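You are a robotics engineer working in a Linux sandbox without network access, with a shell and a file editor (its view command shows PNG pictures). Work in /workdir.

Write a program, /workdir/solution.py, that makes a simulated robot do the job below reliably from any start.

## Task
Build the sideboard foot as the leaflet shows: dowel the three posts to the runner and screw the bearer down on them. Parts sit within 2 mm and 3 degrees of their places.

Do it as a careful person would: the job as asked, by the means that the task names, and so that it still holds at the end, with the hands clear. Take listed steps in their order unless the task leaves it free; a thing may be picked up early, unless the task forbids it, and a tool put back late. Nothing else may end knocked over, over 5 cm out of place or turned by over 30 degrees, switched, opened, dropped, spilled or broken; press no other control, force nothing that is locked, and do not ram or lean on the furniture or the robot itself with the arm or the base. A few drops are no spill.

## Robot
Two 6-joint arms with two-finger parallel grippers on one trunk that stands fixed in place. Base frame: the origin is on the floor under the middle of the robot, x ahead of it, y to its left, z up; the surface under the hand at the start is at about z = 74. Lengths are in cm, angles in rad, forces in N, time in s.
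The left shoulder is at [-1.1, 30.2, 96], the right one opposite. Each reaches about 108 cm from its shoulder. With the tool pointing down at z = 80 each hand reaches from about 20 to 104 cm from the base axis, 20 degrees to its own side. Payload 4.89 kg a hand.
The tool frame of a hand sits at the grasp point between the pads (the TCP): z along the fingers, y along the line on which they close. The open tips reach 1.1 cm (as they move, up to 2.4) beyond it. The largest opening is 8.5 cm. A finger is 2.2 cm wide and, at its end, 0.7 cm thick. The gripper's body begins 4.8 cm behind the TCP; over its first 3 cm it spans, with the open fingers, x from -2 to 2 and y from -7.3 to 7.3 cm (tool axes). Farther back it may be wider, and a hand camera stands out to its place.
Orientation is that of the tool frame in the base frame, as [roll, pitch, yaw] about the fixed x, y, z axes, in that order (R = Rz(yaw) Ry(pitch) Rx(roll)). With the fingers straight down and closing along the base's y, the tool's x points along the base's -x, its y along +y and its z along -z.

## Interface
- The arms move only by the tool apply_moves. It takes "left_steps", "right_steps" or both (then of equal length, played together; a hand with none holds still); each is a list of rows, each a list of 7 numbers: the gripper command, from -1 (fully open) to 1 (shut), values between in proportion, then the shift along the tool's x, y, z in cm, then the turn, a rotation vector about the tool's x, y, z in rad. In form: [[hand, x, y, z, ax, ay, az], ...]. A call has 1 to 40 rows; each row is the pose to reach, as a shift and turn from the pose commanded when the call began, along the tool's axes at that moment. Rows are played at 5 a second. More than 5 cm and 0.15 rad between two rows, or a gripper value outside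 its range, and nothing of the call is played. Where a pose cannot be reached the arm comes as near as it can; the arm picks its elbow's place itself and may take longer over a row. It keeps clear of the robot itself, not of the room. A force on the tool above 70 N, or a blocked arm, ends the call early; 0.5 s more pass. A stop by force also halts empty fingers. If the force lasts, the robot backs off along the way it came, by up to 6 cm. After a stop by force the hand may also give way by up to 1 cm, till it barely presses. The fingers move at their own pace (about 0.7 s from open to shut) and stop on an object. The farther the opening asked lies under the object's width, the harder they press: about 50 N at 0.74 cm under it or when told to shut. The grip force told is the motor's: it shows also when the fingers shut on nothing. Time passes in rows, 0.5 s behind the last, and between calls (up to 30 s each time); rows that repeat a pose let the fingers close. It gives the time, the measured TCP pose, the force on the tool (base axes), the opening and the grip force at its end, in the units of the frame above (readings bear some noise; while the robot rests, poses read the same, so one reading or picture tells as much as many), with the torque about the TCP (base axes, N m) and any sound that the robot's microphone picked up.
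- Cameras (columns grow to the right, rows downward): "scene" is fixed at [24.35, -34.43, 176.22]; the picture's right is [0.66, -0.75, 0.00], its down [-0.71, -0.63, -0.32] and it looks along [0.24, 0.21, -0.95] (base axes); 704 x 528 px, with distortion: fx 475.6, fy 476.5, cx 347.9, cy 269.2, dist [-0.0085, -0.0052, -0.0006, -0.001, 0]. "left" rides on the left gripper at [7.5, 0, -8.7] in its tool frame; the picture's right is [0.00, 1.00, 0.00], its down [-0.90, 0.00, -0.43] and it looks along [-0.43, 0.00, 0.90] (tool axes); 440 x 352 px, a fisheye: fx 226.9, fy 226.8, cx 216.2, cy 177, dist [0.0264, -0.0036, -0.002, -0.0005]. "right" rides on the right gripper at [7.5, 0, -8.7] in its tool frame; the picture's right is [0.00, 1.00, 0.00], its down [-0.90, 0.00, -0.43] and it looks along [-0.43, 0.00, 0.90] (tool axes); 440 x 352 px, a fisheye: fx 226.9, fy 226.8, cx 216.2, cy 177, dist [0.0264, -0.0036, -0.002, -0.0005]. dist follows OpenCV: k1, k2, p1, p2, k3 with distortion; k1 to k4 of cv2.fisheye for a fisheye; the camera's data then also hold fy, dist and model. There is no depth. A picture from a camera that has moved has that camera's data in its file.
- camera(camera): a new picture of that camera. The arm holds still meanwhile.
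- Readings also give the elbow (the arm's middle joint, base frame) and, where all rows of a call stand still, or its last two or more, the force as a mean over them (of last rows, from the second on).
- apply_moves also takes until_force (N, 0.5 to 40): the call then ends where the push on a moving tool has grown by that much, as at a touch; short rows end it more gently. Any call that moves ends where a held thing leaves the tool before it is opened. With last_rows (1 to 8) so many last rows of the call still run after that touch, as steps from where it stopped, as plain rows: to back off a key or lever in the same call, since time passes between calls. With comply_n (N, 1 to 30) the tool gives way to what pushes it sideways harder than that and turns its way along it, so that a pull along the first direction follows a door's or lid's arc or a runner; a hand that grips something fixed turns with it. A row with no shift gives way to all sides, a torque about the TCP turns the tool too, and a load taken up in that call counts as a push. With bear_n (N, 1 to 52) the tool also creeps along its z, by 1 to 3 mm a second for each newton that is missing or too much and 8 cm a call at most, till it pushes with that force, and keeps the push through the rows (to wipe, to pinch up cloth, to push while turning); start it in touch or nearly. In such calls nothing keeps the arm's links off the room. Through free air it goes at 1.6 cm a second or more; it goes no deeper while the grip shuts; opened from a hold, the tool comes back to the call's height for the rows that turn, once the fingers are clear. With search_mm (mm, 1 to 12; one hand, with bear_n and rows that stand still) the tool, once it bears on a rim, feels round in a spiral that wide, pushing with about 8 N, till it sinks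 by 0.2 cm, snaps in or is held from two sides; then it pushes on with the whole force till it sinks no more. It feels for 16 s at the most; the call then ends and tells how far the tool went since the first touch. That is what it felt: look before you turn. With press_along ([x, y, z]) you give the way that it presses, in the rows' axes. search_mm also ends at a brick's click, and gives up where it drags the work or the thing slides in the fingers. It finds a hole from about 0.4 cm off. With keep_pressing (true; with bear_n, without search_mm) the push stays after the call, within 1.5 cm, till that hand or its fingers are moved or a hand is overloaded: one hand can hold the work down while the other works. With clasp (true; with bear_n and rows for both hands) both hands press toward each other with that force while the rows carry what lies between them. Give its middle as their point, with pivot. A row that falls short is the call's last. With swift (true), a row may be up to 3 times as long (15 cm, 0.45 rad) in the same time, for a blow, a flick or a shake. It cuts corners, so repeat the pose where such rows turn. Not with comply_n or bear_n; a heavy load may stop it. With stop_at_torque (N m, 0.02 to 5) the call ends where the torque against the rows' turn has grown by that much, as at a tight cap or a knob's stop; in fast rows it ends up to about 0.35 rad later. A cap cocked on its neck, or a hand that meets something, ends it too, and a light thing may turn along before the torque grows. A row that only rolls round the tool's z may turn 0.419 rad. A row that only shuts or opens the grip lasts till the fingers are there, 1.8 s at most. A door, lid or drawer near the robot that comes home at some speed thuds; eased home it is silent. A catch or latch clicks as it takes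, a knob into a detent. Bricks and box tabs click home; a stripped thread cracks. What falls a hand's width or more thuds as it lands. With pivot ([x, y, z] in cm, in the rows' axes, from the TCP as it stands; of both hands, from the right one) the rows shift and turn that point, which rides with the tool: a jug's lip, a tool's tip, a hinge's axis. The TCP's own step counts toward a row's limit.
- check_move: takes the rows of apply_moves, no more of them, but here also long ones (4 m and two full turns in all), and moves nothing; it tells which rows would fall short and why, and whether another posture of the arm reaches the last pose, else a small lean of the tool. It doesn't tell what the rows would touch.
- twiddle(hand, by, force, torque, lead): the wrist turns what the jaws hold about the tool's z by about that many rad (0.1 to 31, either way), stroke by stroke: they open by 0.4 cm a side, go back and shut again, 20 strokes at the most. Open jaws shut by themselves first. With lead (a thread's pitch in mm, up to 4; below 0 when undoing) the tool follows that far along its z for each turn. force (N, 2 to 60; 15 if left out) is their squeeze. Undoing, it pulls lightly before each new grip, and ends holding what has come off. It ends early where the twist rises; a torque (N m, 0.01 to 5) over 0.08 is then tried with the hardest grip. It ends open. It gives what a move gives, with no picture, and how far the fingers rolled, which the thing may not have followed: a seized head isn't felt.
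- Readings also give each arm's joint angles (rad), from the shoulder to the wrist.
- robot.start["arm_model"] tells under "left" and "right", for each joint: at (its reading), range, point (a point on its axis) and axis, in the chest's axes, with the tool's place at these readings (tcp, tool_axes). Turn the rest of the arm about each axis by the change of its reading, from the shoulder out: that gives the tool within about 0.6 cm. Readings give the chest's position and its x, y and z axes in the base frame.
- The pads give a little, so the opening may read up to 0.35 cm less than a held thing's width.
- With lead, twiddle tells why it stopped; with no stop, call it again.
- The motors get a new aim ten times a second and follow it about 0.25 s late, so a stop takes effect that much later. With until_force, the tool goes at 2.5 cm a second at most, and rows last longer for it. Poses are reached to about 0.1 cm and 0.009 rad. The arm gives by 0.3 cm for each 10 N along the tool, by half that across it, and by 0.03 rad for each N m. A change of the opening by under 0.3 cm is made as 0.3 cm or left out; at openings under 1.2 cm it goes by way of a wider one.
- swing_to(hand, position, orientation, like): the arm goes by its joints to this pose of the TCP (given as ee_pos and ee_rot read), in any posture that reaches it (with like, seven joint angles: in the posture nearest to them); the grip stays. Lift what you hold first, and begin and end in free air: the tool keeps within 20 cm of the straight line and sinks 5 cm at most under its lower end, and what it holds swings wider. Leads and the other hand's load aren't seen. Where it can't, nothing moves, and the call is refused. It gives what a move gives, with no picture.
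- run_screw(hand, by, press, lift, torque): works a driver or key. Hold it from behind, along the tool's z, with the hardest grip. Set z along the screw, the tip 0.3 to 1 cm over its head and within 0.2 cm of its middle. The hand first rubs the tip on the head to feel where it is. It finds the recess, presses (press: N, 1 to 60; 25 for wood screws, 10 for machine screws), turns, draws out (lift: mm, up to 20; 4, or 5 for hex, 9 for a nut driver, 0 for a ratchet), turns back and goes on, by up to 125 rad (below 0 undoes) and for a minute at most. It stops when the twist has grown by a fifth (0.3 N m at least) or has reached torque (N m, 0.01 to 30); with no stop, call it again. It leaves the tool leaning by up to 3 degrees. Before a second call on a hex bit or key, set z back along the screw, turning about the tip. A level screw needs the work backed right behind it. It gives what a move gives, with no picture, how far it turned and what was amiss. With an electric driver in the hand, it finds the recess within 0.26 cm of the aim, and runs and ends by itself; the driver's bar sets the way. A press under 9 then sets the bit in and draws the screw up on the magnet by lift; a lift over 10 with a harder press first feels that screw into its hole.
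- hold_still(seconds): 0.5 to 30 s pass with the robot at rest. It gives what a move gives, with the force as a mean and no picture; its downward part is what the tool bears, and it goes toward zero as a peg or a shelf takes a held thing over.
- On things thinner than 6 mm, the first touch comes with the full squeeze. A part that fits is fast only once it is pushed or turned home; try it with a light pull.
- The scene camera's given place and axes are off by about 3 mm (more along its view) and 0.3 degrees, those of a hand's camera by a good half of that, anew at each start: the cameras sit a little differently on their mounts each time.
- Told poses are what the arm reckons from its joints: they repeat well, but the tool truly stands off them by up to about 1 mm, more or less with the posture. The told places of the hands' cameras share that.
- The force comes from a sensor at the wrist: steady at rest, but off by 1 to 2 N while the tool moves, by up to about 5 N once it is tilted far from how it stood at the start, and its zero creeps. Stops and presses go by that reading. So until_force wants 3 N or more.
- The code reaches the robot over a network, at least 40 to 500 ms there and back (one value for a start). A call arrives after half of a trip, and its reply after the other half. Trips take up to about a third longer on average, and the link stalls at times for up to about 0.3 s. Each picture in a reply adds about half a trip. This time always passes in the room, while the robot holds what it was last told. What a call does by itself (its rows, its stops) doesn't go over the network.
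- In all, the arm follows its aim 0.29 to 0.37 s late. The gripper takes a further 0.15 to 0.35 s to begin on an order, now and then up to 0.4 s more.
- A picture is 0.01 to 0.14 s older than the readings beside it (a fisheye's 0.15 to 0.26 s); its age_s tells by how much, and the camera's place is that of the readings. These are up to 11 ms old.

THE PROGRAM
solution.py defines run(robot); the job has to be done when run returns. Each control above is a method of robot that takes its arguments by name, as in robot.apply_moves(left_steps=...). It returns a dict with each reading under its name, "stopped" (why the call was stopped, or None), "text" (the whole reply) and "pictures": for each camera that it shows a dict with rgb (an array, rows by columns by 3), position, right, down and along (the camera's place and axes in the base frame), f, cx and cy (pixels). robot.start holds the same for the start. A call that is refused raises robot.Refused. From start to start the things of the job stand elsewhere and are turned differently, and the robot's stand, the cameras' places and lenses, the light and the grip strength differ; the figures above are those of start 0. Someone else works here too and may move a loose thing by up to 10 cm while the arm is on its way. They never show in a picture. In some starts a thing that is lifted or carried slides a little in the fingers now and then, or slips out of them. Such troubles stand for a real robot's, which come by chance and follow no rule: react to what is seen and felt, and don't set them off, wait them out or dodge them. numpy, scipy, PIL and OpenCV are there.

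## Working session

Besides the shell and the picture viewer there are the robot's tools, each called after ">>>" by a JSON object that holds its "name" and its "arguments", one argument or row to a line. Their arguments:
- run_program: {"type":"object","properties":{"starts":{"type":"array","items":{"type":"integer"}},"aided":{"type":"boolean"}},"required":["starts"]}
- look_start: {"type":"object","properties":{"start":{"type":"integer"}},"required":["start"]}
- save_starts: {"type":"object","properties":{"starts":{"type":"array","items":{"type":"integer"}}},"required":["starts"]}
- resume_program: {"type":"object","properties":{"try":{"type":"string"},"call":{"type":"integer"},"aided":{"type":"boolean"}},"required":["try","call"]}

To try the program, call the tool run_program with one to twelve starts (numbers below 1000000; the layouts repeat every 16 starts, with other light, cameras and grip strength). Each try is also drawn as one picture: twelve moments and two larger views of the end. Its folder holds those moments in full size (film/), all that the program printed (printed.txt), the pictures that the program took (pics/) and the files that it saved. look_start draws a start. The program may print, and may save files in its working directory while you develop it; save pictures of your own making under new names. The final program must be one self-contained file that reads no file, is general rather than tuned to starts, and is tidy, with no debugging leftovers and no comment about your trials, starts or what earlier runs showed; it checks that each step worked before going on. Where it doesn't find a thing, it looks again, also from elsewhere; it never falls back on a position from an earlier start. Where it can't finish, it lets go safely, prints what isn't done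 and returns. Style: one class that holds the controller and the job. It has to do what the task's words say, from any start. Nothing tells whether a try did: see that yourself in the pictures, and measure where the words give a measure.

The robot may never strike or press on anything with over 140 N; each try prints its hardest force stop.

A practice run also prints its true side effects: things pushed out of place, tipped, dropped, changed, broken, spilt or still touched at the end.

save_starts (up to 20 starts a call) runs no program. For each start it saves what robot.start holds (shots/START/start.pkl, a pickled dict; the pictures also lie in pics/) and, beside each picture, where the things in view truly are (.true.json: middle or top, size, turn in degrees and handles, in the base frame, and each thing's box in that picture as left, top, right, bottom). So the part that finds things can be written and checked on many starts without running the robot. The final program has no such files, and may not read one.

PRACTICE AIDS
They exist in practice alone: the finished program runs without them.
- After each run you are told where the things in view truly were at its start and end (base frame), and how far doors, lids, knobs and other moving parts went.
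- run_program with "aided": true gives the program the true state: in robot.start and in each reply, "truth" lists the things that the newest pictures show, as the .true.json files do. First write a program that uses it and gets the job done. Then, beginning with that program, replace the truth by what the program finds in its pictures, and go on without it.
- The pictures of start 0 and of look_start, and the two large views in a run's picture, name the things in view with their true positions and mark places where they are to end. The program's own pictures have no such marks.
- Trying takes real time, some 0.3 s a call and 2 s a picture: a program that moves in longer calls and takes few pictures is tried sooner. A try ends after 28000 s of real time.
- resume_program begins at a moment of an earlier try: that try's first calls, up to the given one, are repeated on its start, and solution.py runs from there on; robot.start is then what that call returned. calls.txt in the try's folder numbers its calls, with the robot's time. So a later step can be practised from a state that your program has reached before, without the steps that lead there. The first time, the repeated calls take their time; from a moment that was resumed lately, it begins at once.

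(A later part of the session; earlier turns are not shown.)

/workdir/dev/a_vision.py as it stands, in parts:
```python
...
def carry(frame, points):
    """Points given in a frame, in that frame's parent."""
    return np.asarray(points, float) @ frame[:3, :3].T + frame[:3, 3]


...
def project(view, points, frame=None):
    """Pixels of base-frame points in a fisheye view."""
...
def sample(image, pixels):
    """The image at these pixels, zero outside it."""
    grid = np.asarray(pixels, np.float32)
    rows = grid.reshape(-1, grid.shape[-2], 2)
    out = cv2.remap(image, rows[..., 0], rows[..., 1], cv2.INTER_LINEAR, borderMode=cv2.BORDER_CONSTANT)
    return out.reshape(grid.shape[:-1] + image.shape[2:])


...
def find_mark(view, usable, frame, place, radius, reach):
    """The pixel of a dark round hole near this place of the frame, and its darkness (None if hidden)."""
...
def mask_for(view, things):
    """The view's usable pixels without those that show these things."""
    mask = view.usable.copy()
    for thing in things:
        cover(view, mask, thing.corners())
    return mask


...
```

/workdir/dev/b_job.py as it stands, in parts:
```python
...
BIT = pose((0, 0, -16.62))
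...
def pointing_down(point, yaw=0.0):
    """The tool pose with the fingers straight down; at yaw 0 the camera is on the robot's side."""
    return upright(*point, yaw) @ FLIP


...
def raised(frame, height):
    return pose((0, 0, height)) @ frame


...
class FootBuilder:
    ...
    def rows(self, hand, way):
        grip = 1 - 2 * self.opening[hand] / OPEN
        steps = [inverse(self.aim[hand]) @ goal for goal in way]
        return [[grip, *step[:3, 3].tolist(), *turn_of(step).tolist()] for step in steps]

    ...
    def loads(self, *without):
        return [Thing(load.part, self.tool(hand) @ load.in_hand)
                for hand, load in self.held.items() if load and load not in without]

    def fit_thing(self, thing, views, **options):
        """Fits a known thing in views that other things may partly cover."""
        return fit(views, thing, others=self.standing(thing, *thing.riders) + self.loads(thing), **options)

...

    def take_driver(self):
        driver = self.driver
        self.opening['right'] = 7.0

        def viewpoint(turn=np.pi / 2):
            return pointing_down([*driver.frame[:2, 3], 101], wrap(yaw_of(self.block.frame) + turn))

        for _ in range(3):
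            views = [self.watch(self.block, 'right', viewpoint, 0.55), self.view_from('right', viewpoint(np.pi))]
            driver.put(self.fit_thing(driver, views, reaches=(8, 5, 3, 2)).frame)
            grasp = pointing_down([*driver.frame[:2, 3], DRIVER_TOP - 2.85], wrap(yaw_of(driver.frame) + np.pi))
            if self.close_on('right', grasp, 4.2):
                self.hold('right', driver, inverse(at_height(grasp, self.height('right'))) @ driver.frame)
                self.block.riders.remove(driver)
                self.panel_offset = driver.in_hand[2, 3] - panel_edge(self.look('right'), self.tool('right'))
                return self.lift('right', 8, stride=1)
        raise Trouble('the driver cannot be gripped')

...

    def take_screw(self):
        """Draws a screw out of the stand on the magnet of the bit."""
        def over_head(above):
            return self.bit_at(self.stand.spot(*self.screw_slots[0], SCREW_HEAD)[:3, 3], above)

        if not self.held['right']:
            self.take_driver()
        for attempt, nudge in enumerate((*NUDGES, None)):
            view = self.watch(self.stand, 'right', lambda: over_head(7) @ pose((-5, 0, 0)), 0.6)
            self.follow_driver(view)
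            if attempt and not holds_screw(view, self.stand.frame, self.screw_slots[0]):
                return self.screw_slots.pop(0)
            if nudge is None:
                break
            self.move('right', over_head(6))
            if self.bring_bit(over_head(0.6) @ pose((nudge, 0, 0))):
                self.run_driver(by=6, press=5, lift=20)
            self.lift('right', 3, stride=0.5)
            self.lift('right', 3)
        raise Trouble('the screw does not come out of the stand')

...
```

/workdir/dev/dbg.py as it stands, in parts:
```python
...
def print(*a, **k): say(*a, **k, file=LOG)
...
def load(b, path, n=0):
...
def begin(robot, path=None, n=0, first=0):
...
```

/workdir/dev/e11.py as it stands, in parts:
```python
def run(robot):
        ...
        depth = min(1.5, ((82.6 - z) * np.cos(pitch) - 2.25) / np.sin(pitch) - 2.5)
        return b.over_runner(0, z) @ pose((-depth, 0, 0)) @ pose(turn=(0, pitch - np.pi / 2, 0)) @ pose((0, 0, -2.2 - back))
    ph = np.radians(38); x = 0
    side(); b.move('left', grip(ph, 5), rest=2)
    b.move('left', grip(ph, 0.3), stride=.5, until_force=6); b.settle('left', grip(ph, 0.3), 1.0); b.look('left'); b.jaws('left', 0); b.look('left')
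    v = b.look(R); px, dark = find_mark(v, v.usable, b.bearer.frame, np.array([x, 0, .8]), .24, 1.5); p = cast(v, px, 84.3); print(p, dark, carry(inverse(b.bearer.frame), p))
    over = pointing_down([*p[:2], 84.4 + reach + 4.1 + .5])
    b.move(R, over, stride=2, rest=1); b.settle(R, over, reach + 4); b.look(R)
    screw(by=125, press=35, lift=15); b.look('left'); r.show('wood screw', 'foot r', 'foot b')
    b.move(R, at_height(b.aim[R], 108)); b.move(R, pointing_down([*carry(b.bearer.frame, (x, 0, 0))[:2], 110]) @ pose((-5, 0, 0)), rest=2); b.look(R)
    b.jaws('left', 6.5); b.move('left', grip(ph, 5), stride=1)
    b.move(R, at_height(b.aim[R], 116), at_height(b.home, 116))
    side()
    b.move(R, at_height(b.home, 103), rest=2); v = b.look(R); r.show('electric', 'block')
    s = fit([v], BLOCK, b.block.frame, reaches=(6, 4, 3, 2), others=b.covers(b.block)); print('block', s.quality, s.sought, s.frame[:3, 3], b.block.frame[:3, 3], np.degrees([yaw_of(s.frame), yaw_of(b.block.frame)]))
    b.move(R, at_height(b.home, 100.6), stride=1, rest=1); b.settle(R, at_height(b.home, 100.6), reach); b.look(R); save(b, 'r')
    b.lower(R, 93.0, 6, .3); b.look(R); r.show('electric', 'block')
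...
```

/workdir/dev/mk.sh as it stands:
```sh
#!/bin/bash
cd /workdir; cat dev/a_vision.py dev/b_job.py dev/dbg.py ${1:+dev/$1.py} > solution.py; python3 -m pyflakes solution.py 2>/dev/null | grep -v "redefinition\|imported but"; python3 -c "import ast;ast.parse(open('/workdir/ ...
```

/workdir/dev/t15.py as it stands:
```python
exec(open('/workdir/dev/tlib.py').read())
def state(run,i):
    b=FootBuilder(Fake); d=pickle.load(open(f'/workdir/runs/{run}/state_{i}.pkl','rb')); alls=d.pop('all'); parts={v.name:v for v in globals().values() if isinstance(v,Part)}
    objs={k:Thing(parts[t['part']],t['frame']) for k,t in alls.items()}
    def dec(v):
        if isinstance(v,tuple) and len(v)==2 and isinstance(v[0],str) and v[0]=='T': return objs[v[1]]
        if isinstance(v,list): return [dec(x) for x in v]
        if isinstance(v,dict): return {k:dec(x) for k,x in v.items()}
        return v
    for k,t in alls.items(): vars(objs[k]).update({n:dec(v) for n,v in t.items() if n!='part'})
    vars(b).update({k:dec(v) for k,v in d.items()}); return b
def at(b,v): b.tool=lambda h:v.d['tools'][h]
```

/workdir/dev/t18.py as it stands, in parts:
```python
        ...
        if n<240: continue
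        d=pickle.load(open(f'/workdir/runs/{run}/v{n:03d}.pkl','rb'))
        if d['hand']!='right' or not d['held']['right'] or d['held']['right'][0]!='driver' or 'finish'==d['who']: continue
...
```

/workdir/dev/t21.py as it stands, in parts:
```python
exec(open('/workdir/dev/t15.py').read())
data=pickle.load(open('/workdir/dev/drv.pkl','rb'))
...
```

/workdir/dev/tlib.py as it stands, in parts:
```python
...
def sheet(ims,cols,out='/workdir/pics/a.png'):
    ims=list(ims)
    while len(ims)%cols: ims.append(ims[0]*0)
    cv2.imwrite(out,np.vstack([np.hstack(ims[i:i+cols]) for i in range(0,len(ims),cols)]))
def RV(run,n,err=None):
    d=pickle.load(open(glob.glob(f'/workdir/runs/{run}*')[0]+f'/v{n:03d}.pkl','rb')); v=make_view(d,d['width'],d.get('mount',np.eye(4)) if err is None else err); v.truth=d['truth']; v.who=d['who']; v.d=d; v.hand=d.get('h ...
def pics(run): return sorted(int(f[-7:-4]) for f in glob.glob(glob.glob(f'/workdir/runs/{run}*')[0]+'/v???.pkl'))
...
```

View /workdir/pics/a.png

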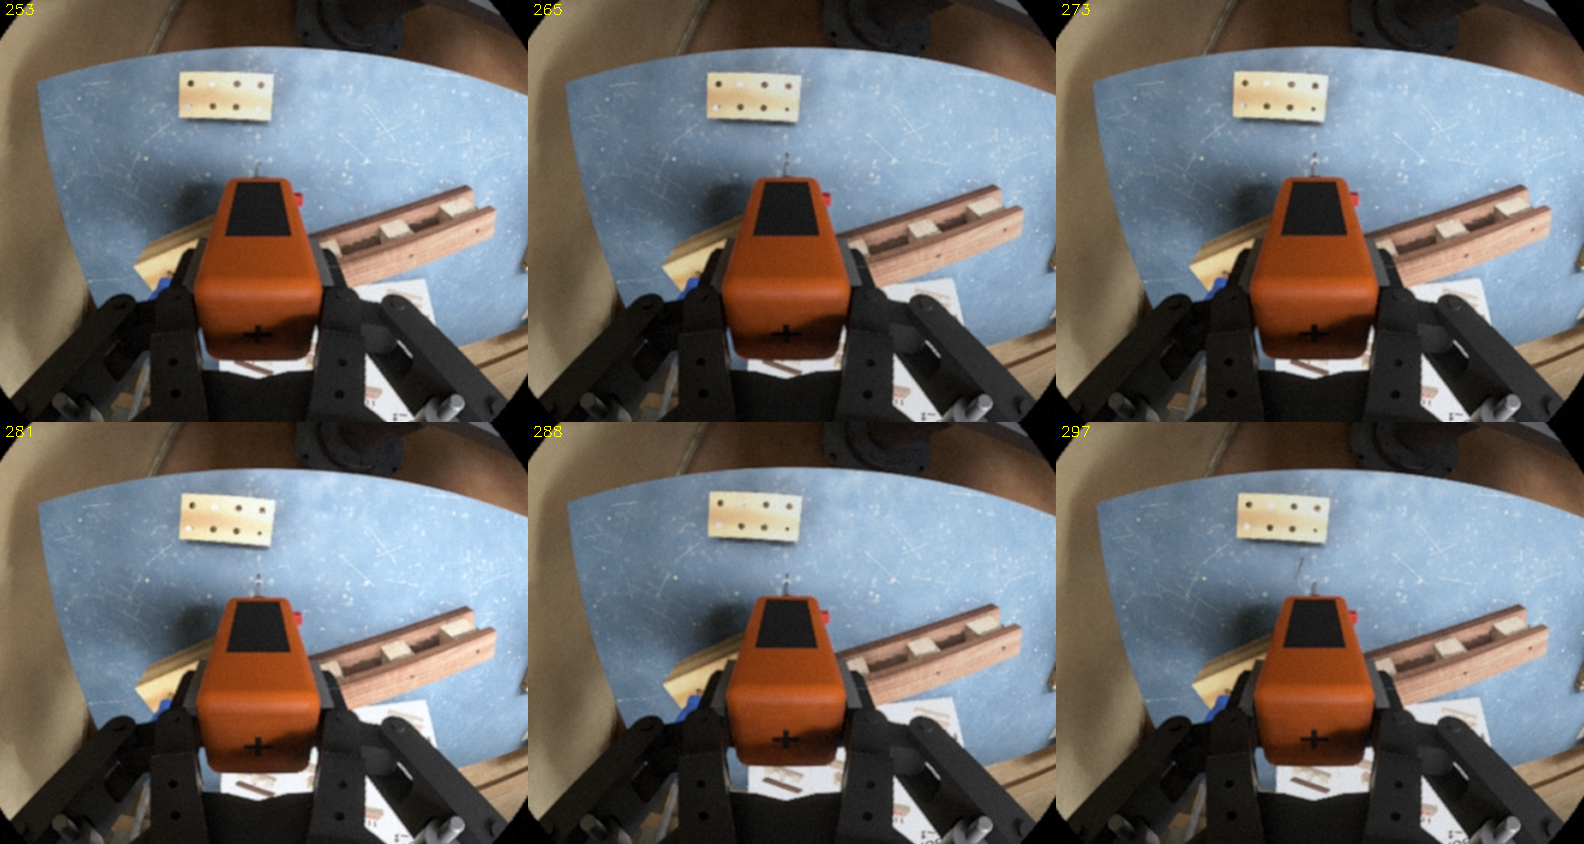

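```bash
cd /workdir && cat > dev/t22.py <<'E'
exec(open('/workdir/dev/t15.py').read())
ims=[]
for run in sorted(glob.glob('/workdir/runs/02[2346]_*')):
    name=os.path.basename(run)
    if not os.path.exists(run+'/state_10.pkl'): continue
    b=state(name,10)
    for n in pics(name):
        d=pickle.load(open(f'{run}/v{n:03d}.pkl','rb'))
        if d['hand']!='right' or not d['held']['right'] or d['held']['right'][0]!='driver' or 'take_screw' not in d['who'] or 'take_driver' in d['who']: continue
        v=RV(name,n); T=d['tools']['right']; tip=(T@d['held']['right'][1]@BIT)[:3,3]
        on=any('wood screw' in t['name'] and np.linalg.norm(t['centre']-tip)<3.5 for t in v.truth)
        ys=np.linspace(-1.5,1.5,61); zs=np.linspace(6,-3,91)
        P=np.array([[tip+T[:3,1]*y+T[:3,2]*z for y in ys] for z in zs])
        im=np.clip(sample(v.rgb,project(v,P)),0,255).astype(np.uint8)[...,::-1].copy()
        im=cv2.resize(im,None,fx=1.5,fy=1.5); cv2.putText(im,name[-3:]+('+' if on else '-'),(2,12),0,0.4,(0,255,255),1); ims.append(im)
print(len(ims)); sheet(ims,14)
E
python3 dev/t22.py
```

```text
32
```

View /workdir/pics/a.png

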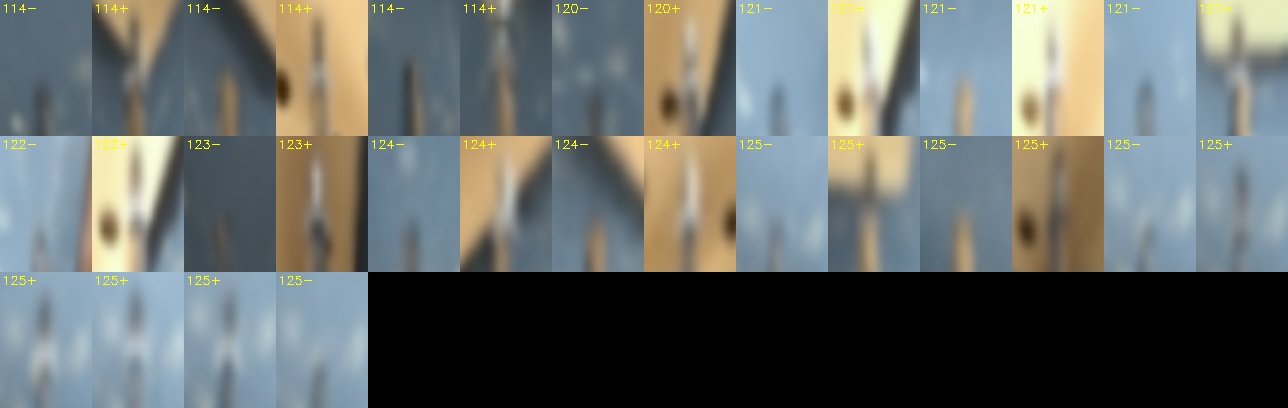

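```bash
cd /workdir && cat > dev/t23.py <<'E'
exec(open('/workdir/dev/t15.py').read())
ims=[];rows=[]
for run in sorted(glob.glob('/workdir/runs/02[2346]_*')):
    name=os.path.basename(run)
    if not os.path.exists(run+'/state_10.pkl'): continue
    b=state(name,10)
    for n in pics(name):
        d=pickle.load(open(f'{run}/v{n:03d}.pkl','rb'))
        if d['hand']!='right' or not d['held']['right'] or d['held']['right'][0]!='driver' or 'take_screw' not in d['who'] or 'take_driver' in d['who']: continue
        v=RV(name,n); at(b,v); b.held['right']=b.driver; b.driver.in_hand=d['held']['right'][1]
        s=b.fit_thing(b.stand,[v])
        if s.quality<0.6: continue
        F=s.frame
        for slot in b.screw_slots:
            p=carry(F,(*slot,0.65))
            full=any('wood screw' in t['name'] and np.linalg.norm(t['centre']-p)<1 for t in v.truth)
            P=np.array([[(slot[0]+x,slot[1]+y,1.95) for x in np.linspace(-1.2,1.2,49)] for y in np.linspace(-1.2,1.2,49)])
            pix=project(v,carry(F,P))
            if sample(mask_for(v,b.loads()),pix).min()<1: continue
            im=np.clip(sample(v.rgb,pix),0,255).astype(np.uint8)[...,::-1].copy()
            px,dk=find_mark(v,v.usable,F,np.array([*slot,1.95]),0.24,0.3)
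            im=cv2.resize(im,None,fx=1.6,fy=1.6); cv2.putText(im,name[-3:]+('+' if full else '-'),(2,12),0,0.4,(255,0,0),1);cv2.putText(im,f'{dk or 0:.2f}',(2,74),0,0.4,(255,0,0),1); ims.append((full,im))
            rows.append((full,dk))
ims.sort(key=lambda a:a[0])
print(len(ims)); sheet([i for _,i in ims],16)
for f in (0,1): print(f,np.sort([d or 0 for k,d in rows if k==f]).round(2))
E
python3 dev/t23.py
```

```text
84
0 [0.14 0.14 0.14 0.14 0.15 0.15 0.15 0.15 0.16 0.17 0.17 0.17 0.17 0.18 0.19 0.19 0.19 0.19 0.19 0.19 0.2  0.21 0.22 0.23 0.24 0.24 0.25 0.28 0.28 0.28 0.29 0.3  0.31]
1 [0.   0.   0.   0.   0.   0.   0.   0.   0.   0.   0.   0.   0.   0.   0.   0.   0.   0.   0.   0.   0.   0.   0.   0.   0.   0.   0.   0.   0.   0.   0.   0.   0.
 0.   0.   0.   0.   0.   0.   0.   0.   0.   0.04 0.04 0.04 0.04 0.05 0.06 0.07 0.08 0.11]
```

View /workdir/pics/a.png

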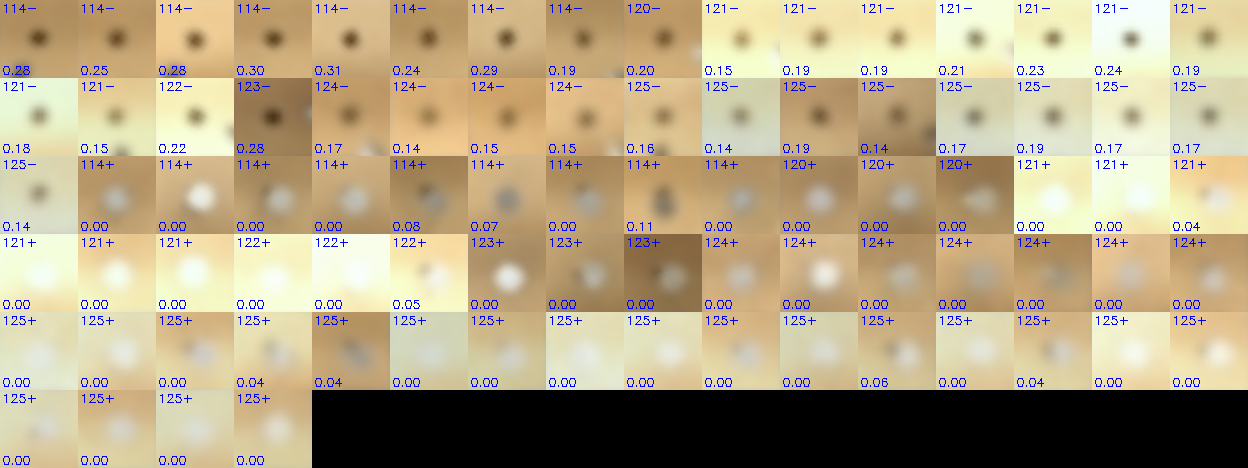

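```bash
cd /workdir && cat > dev/e12.py <<'E'
def run(robot):
    b = begin(robot, '/workdir/runs/026_start126/state_1.pkl', 44, first=1)
    def chk(hand, goal):
        r = robot.check_move(**{hand+'_steps': b.rows(hand, [raised(goal, 6), goal])})
        return r
    r = chk('right', pointing_down((28.76, -34.42, 80.6), 0.4)); print({k: v for k, v in r.items() if k not in ('pictures','truth')})
    r = chk('right', pointing_down((38.76, -34.42, 80.6), 0.4)); print({k: v for k, v in r.items() if k not in ('pictures','truth')})
    for x, y in ((28.76, -34.42), (26, -34), (26, -40), (28.76, -30)):
        for yaw in (-2.1, -1.6, -1.17, -0.6, 0, 0.4, 1.0, 1.57, 1.97):
            r = chk('right', pointing_down((x, y, 80.6), yaw)); print(x, y, yaw, r['text'][:250].replace('\n', ' | '))
    print(b.reading['right_elbow'], b.reading['chest position'] if 'chest position' in b.reading else list(b.reading))
E
dev/mk.sh e12
```

```text
(no output)
```

>>> {"name": "resume_program", "arguments": {
  "try": "026_start126",
  "call": 44
}}

```text
start 126: the program crashed; ended at 79 s after 0 calls; force stops 0; side effects: none; picture: runs/027_start126/film.png
truly, at the start (base frame, cm): foot runner middle [44.9, -7.3, 75.3], turned -87.0 degrees; wide post middle [33.3, 26.1, 77.0], turned 147.0 degrees; narrow post middle [42.2, 17.1, 77.0], turned 136.0 degrees; wide post middle [57.2, 16.0, 77.0], turned 142.0 degrees; foot bearer middle [35.0, -11.4, 74.9], turned -93.0 degrees; wooden dowel middle [28.8, -34.3, 77.8], turned -67.0 degrees; wooden dowel middle [30.0, -37.1, 77.8], turned -67.0 degrees; wood screw middle [31.2, -39.8, 76.6], turned -67.0 degrees; wooden dowel middle [32.4, -42.6, 77.8], turned -67.0 degrees; wood screw middle [31.6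, -33.1, 76.6], turned -67.0 degrees; wooden dowel middle [32.7, -35.9, 77.8], turned -67.0 degrees; wooden dowel middle [33.9, -38.6, 77.8], turned -67.0 degrees; wood screw middle [35.2, -41.4, 76.6], turned -67.0 degrees; cross screwdriver middle [55.8, -43.0, 84.1], turned -104.0 degrees; electric cross screwdriver middle [57.7, -34.9, 89.9], turned -104.0 degrees; way bar (green end pushed in: it drives in; red: o middle [57.3, -34.8, 84.8], slid to 0.5 (shut -0.5, open 0.5)
truly, at the end (base frame, cm): foot runner middle [44.9, -7.3, 75.3], turned -87.0 degrees; wide post middle [33.3, 26.1, 77.0], turned 147.0 degrees; narrow post middle [42.2, 17.1, 77.0], turned 136.0 degrees; wide post middle [57.2, 16.0, 77.0], turned 142.0 degrees; foot bearer middle [35.0, -11.4, 74.9], turned -93.0 degrees; wooden dowel middle [28.8, -34.3, 77.8], turned -67.0 degrees; wooden dowel middle [30.0, -37.1, 77.8], turned -67.0 degrees; wood screw middle [31.2, -39.8, 76.6], turned -67.0 degrees; wooden dowel middle [32.4, -42.6, 77.8], turned -67.0 degrees; wood screw middle [31.6, -33.1, 76.6], turned -67.0 degrees; wooden dowel middle [32.7, -35.9, 77.8], turned -67.0 degrees; wooden dowel middle [33.9, -38.6, 77.8], turned -67.0 degrees; wood screw middle [35.2, -41.4, 76.6], turned -67.0 degrees; screw stand middle [31.9, -37.9, 75.9], turned -67.0 degrees; cross screwdriver middle [55.8, -43.0, 84.1], turned -104.0 degrees; way bar (green end pushed in: it drives in; red: o middle [57.3, -34.8, 84.8], slid to 0.5 (shut -0.5, open 0.5)
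truly, parts that move: way bar (green end pushed in: it drives in; red: o slides from -5 (shut) to 5 (open) mm: 5 at the start, 5 to 5 on the way, 5 at the end
Traceback (most recent call last):
  File "solution.py", line 1338, in run
    b = begin(robot, '/workdir/runs/026_start126/state_1.pkl', 44, first=1)
  File "solution.py", line 1323, in begin
    if path: load(b, path, n)
             ~~~~^^^^^^^^^^^^
  File "solution.py", line 1312, in load
    objs = {i: Thing(None, None) for i in alls}
               ~~~~~^^^^^^^^^^^^
  File "solution.py", line 298, in __init__
    self.part, self.frame, self.holes, self.riders = part, frame, list(part.marks), []
                                                                       ^^^^^^^^^^
AttributeError: 'NoneType' object has no attribute 'marks'
```

```bash
cd /workdir && sed -i 's/objs = {i: Thing(None, None) for i in alls}/objs = {i: Thing(DOWEL, None) for i in alls}/' dev/dbg.py && dev/mk.sh e12
```

```text
(no output)
```

>>> {"name": "resume_program", "arguments": {
  "try": "026_start126",
  "call": 44
}}

```text
start 126: the program ran to its end; ended at 81 s after 38 calls; force stops 0; side effects: none; picture: runs/028_start126/film.png
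truly, at the start (base frame, cm): foot runner middle [44.9, -7.3, 75.3], turned -87.0 degrees; wide post middle [33.3, 26.1, 77.0], turned 147.0 degrees; narrow post middle [42.2, 17.1, 77.0], turned 136.0 degrees; wide post middle [57.2, 16.0, 77.0], turned 142.0 degrees; foot bearer middle [35.0, -11.4, 74.9], turned -93.0 degrees; wooden dowel middle [28.8, -34.3, 77.8], turned -67.0 degrees; wooden dowel middle [30.0, -37.1, 77.8], turned -67.0 degrees; wood screw middle [31.2, -39.8, 76.6], turned -67.0 degrees; wooden dowel middle [32.4, -42.6, 77.8], turned -67.0 degrees; wood screw middle [31.6, -33.1, 76.6], turned -67.0 degrees; wooden dowel middle [32.7, -35.9, 77.8], turned -67.0 degrees; wooden dowel middle [33.9, -38.6, 77.8], turned -67.0 degrees; wood screw middle [35.2, -41.4, 76.6], turned -67.0 degrees; cross screwdriver middle [55.8, -43.0, 84.1], turned -104.0 degrees; electric cross screwdriver middle [57.7, -34.9, 89.9], turned -104.0 degrees; way bar (green end pushed in: it drives in; red: o middle [57.3, -34.8, 84.8], slid to 0.5 (shut -0.5, open 0.5)
truly, at the end (base frame, cm): foot runner middle [44.9, -7.3, 75.3], turned -87.0 degrees; wide post middle [33.3, 26.1, 77.0], turned 147.0 degrees; narrow post middle [42.2, 17.1, 77.0], turned 136.0 degrees; wide post middle [57.2, 16.0, 77.0], turned 142.0 degrees; foot bearer middle [35.0, -11.4, 74.9], turned -93.0 degrees; wooden dowel middle [28.8, -34.3, 77.8], turned -67.0 degrees; wooden dowel middle [30.0, -37.1, 77.8], turned -67.0 degrees; wood screw middle [31.2, -39.8, 76.6], turned -67.0 degrees; wooden dowel middle [32.4, -42.6, 77.8], turned -67.0 degrees; wood screw middle [31.6, -33.1, 76.6], turned -67.0 degrees; wooden dowel middle [32.7, -35.9, 77.8], turned -67.0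 degrees; wooden dowel middle [33.9, -38.6, 77.8], turned -67.0 degrees; wood screw middle [35.2, -41.4, 76.6], turned -67.0 degrees; screw stand middle [31.9, -37.9, 75.9], turned -67.0 degrees; cross screwdriver middle [55.8, -43.0, 84.1], turned -104.0 degrees; way bar (green end pushed in: it drives in; red: o middle [57.3, -34.8, 84.8], slid to 0.5 (shut -0.5, open 0.5)
truly, parts that move: way bar (green end pushed in: it drives in; red: o slides from -5 (shut) to 5 (open) mm: 5 at the start, 5 to 5 on the way, 5 at the end
```

```bash
cd /workdir && cat runs/028_start126/log.txt | cut -c1-330
```

```text
{'stopped': None, 'text': "right hand would fall short: row 2 (row 2: the arm would meet the robot's body; short by 2.9 cm and 0.0 rad; no clear posture reaches the last pose from here; it does with the tool turned by [-0.244, 0.105, 0.0] rad about the base axes)", 'right hand would fall short': "row 2 (row 2: the arm would meet
{'stopped': None, 'text': 'every row is in reach', 'every row is in reach': ''}
28.76 -34.42 -2.1 right hand would fall short: row 2 (row 2: the arm would meet the robot's body; short by 2.9 cm and 0.0 rad; no clear posture reaches the last pose from here; it does with the tool turned by [0.14, 0.227, 0.0] rad about the base axes)
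28.76 -34.42 -1.6 right hand would fall short: row 2 (row 2: the arm would meet the robot's body; short by 2.9 cm and 0.0 rad; no clear posture reaches the last pose from here; it does with the tool turned by [0.0, 0.262, 0.0] rad about the base axes)
28.76 -34.42 -1.17 right hand would fall short: row 2 (row 2: the arm would meet the robot's body; short by 2.9 cm and 0.0 rad; no clear posture reaches the last pose from here; it does with the tool turned by [-0.105, 0.244, 0.0] rad about the base axes)
28.76 -34.42 -0.6 right hand would fall short: row 2 (row 2: the arm would meet the robot's body; short by 2.9 cm and 0.0 rad; no clear posture reaches the last pose from here; it does with the tool turned by [-0.209, 0.14, 0.0] rad about the base axes)
28.76 -34.42 0 right hand would fall short: row 2 (row 2: the arm would meet the robot's body; short by 2.9 cm and 0.0 rad; no clear posture reaches the last pose from here; it does with the tool turned by [-0.262, 0.0, 0.0] rad about the base axes)
28.76 -34.42 0.4 right hand would fall short: row 2 (row 2: the arm would meet the robot's body; short by 2.9 cm and 0.0 rad; no clear posture reaches the last pose from here; it does with the tool turned by [-0.244, 0.105, 0.0] rad about the base axes)
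28.76 -34.42 1.0 right hand would fall short: row 2 (row 2: the arm would meet the robot's body; short by 2.9 cm and 0.0 rad; no clear posture reaches the last pose from here; it does with the tool turned by [-0.14, -0.227, 0.0] rad about the base axes)
28.76 -34.42 1.57 right hand would fall short: row 2 (row 2: the arm would meet the robot's body; short by 2.9 cm and 0.0 rad; no clear posture reaches the last pose from here; it does with the tool turned by [0.0, -0.262, 0.0] rad about the base axes)
28.76 -34.42 1.97 right hand would fall short: row 2 (row 2: the arm would meet the robot's body; short by 2.9 cm and 0.0 rad; no clear posture reaches the last pose from here; it does with the tool turned by [0.105, -0.244, 0.0] rad about the base axes)
26 -34 -2.1 right hand would fall short: row 2 (row 2: the arm would meet the robot's body; short by 5.1 cm and 0.0 rad; another posture of the arm reaches the last pose)
26 -34 -1.6 right hand would fall short: row 2 (row 2: the arm would meet the robot's body; short by 5.1 cm and 0.0 rad; another posture of the arm reaches the last pose)
26 -34 -1.17 right hand would fall short: row 2 (row 2: the arm would meet the robot's body; short by 5.1 cm and 0.0 rad; another posture of the arm reaches the last pose)
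26 -34 -0.6 right hand would fall short: row 1, 2 (row 1: the arm would meet the robot's body; short by 1.5 cm and 0.14 rad; another posture of the arm reaches the last pose)
26 -34 0 right hand would fall short: row 1, 2 (row 1: the arm would meet the robot's body; short by 1.2 cm and 0.052 rad; another posture of the arm reaches the last pose)
26 -34 0.4 right hand would fall short: row 2 (row 2: the arm would meet the robot's body; short by 5.1 cm and 0.0 rad; another posture of the arm reaches the last pose)
26 -34 1.0 right hand would fall short: row 2 (row 2: the arm would meet the robot's body; short by 5.1 cm and 0.0 rad; another posture of the arm reaches the last pose)
26 -34 1.57 right hand would fall short: row 2 (row 2: the arm would meet the robot's body; short by 5.1 cm and 0.0 rad; another posture of the arm reaches the last pose)
26 -34 1.97 right hand would fall short: row 2 (row 2: the arm would meet the robot's body; short by 5.1 cm and 0.0 rad; another posture of the arm reaches the last pose)
26 -40 -2.1 right hand would fall short: row 1, 2 (row 1: the arm would meet the robot's body; short by 0.8 cm and 0.175 rad; another posture of the arm reaches the last pose)
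26 -40 -1.6 right hand would fall short: row 2 (row 2: the arm would meet the robot's body; short by 6.0 cm and 0.0 rad; another posture of the arm reaches the last pose)
26 -40 -1.17 right hand would fall short: row 1, 2 (row 1: the arm would meet the robot's body; short by 2.6 cm and 0.349 rad; no clear posture reaches the last pose from here; it does with the tool turned by [-0.105, 0.244, 0.0] rad about the base axes)
26 -40 -0.6 right hand would fall short: row 1, 2 (row 1: the arm would meet the robot's body; short by 2.8 cm and 0.244 rad; no clear posture reaches the last pose from here; it does with the tool turned by [-0.052, 0.262, 0.0] rad about the base axes)
26 -40 0 right hand would fall short: row 1, 2 (row 1: the arm would meet the robot's body; short by 0.7 cm and 0.017 rad; another posture of the arm reaches the last pose)
26 -40 0.4 right hand would fall short: row 2 (row 2: the arm would meet the robot's body; short by 5.9 cm and 0.0 rad; another posture of the arm reaches the last pose)
26 -40 1.0 right hand would fall short: row 1, 2 (row 1: the arm would meet the robot's body; short by 0.8 cm and 0.035 rad; another posture of the arm reaches the last pose)
26 -40 1.57 right hand would fall short: row 2 (row 2: the arm would meet the robot's body; short by 6.0 cm and 0.0 rad; another posture of the arm reaches the last pose)
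26 -40 1.97 right hand would fall short: row 2 (row 2: the arm would meet the robot's body; short by 6.0 cm and 0.0 rad; another posture of the arm reaches the last pose)
28.76 -30 -2.1 right hand would fall short: row 2 (row 2: the arm would meet the robot's body; short by 0.6 cm and 0.0 rad; no clear posture reaches the last pose from here; it does with the tool turned by [0.14, 0.227, 0.0] rad about the base axes)
28.76 -30 -1.6 right hand would fall short: row 2 (row 2: the arm would meet the robot's body; short by 0.6 cm and 0.0 rad; no clear posture reaches the last pose from here; it does with the tool turned by [0.0, 0.262, 0.0] rad about the base axes)
28.76 -30 -1.17 right hand would fall short: row 2 (row 2: the arm would meet the robot's body; short by 0.6 cm and 0.0 rad; no clear posture reaches the last pose from here; it does with the tool turned by [-0.105, 0.244, 0.0] rad about the base axes)
28.76 -30 -0.6 right hand would fall short: row 2 (row 2: the arm would meet the robot's body; short by 0.6 cm and 0.0 rad; no clear posture reaches the last pose from here; it does with the tool turned by [-0.209, 0.14, 0.0] rad about the base axes)
28.76 -30 0 right hand would fall short: row 2 (row 2: the arm would meet the robot's body; short by 0.6 cm and 0.0 rad; no clear posture reaches the last pose from here; it does with the tool turned by [-0.262, 0.0, 0.0] rad about the base axes)
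28.76 -30 0.4 right hand would fall short: row 2 (row 2: the arm would meet the robot's body; short by 0.6 cm and 0.0 rad; no clear posture reaches the last pose from here; it does with the tool turned by [-0.244, -0.105, 0.0] rad about the base axes)
28.76 -30 1.0 right hand would fall short: row 2 (row 2: the arm would meet the robot's body; short by 0.6 cm and 0.0 rad; no clear posture reaches the last pose from here; it does with the tool turned by [-0.14, -0.227, 0.0] rad about the base axes)
28.76 -30 1.57 right hand would fall short: row 2 (row 2: the arm would meet the robot's body; short by 0.6 cm and 0.0 rad; no clear posture reaches the last pose from here; it does with the tool turned by [0.0, -0.262, 0.0] rad about the base axes)
28.76 -30 1.97 right hand would fall short: row 2 (row 2: the arm would meet the robot's body; short by 0.6 cm and 0.0 rad; no clear posture reaches the last pose from here; it does with the tool turned by [0.105, -0.244, 0.0] rad about the base axes)
[-5.01, -38.5, 136.9] [0.01, -0.01, 96.02]
```

```bash
cd /workdir && python3 - <<'E'
import json,glob,numpy as np,pickle
for s in range(16):
    T={}
    for f in glob.glob(f'shots/{s}/pics/*.true.json')+glob.glob(f'shots/{s}/*.true.json'):
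        d=json.load(open(f)); d=d if isinstance(d,list) else d.get('things',d)
        for t in d: T[(t['name'],tuple(np.round(t['centre'],0)))]=t
    st=pickle.load(open(f'shots/{s}/start.pkl','rb'))
    def r(names,sh): 
        c=[(round(float(np.hypot(t['centre'][0]-sh[0],t['centre'][1]-sh[1])),1),t['centre'][:2]) for t in T.values() if any(n in t['name'] for n in names)]
        return min(c) if c else None
    g=lambda n:[(t['centre'][:2],t.get('yaw')) for t in T.values() if t['name']==n][:1]
    print(s,'dowel',r(['dowel'],(-1.1,-30.2)),'post',r(['post'],(-1.1,30.2)),'runner',g('foot runner'),'bearer',g('foot bearer'),'drv',g('electric cross screwdriver'))
E
```

```text
0 dowel (47.3, [45.6, -37.5]) post (43.3, [39.3, 14.7]) runner [([54.1, -9.4], -82.0)] bearer [([40.1, -17.4], -81.0)] drv [([70.0, -26.8], -115.0)]
1 dowel (35.1, [33.9, -33.1]) post (40.8, [38.1, 18.8]) runner [([52.6, -7.9], -74.0)] bearer [([39.7, -5.2], -93.0)] drv [([58.3, -37.5], -127.0)]
2 dowel (37.9, [35.1, -41.5]) post (40.8, [36.2, 13.7]) runner [([54.4, -9.3], -78.0)] bearer [([41.0, -8.0], -79.0)] drv [([62.0, -36.4], -124.0)]
3 dowel (33.4, [32.3, -31.8]) post (34.8, [33.5, 26.8]) runner [([43.1, -3.6], -92.0)] bearer [([31.3, -10.3], -78.0)] drv [([48.0, -36.9], -83.0)]
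4 dowel (40.7, [39.5, -32.5]) post (34.9, [30.0, 14.4]) runner [([46.2, -6.7], -103.0)] bearer [([27.5, -17.3], -92.0)] drv [([62.5, -25.4], -101.0)]
5 dowel (35.0, [33.8, -32.1]) post (44.3, [42.8, 24.5]) runner [([49.8, -6.0], -94.0)] bearer [([37.3, -2.6], -79.0)] drv [([53.7, -36.7], -114.0)]
6 dowel (33.7, [32.1, -35.8]) post (32.4, [30.9, 25.4]) runner [([49.5, -1.3], -87.0)] bearer [([29.8, -4.4], -84.0)] drv [([60.5, -27.0], -81.0)]
7 dowel (32.9, [31.5, -34.7]) post (36.6, [34.4, 21.4]) runner [([47.6, -8.2], -75.0)] bearer [([33.5, -1.7], -83.0)] drv [([44.5, -34.6], -73.0)]
8 dowel (38.4, [37.3, -31.3]) post (35.5, [32.7, 19.2]) runner [([47.9, -4.4], -89.0)] bearer [([31.6, -5.7], -86.0)] drv [([57.7, -19.9], -76.0)]
9 dowel (36.5, [35.3, -26.9]) post (36.6, [33.6, 18.7]) runner [([42.9, -5.2], -90.0)] bearer [([31.5, -1.7], -86.0)] drv [([56.8, -31.0], -75.0)]
10 dowel (38.2, [37.1, -30.0]) post (38.1, [36.8, 26.7]) runner [([47.8, -1.4], -91.0)] bearer [([33.4, 0.6], -114.0)] drv [([63.2, -27.4], -95.0)]
11 dowel (32.2, [30.9, -33.4]) post (30.4, [28.9, 25.5]) runner [([43.6, -7.1], -89.0)] bearer [([27.5, -6.0], -90.0)] drv [([57.6, -30.2], -90.0)]
12 dowel (46.1, [40.1, -50.9]) post (49.9, [46.5, 15.3]) runner [([56.1, -17.6], -100.0)] bearer [([41.4, -10.1], -74.0)] drv [([69.6, -38.4], -85.0)]
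13 dowel (34.3, [32.7, -36.3]) post (43.8, [40.3, 16.0]) runner [([54.6, -14.4], -72.0)] bearer [([38.9, -9.7], -80.0)] drv [([55.7, -42.8], -65.0)]
14 dowel (30.2, [28.8, -34.3]) post (34.6, [33.3, 26.1]) runner [([44.9, -7.3], -87.0)] bearer [([35.0, -11.4], -93.0)] drv [([57.7, -34.9], -104.0)]
15 dowel (33.5, [32.3, -27.3]) post (38.3, [36.6, 23.7]) runner [([50.9, -6.4], -92.0)] bearer [([32.3, -4.8], -108.0)] drv [([54.2, -35.1], -80.0)]
```

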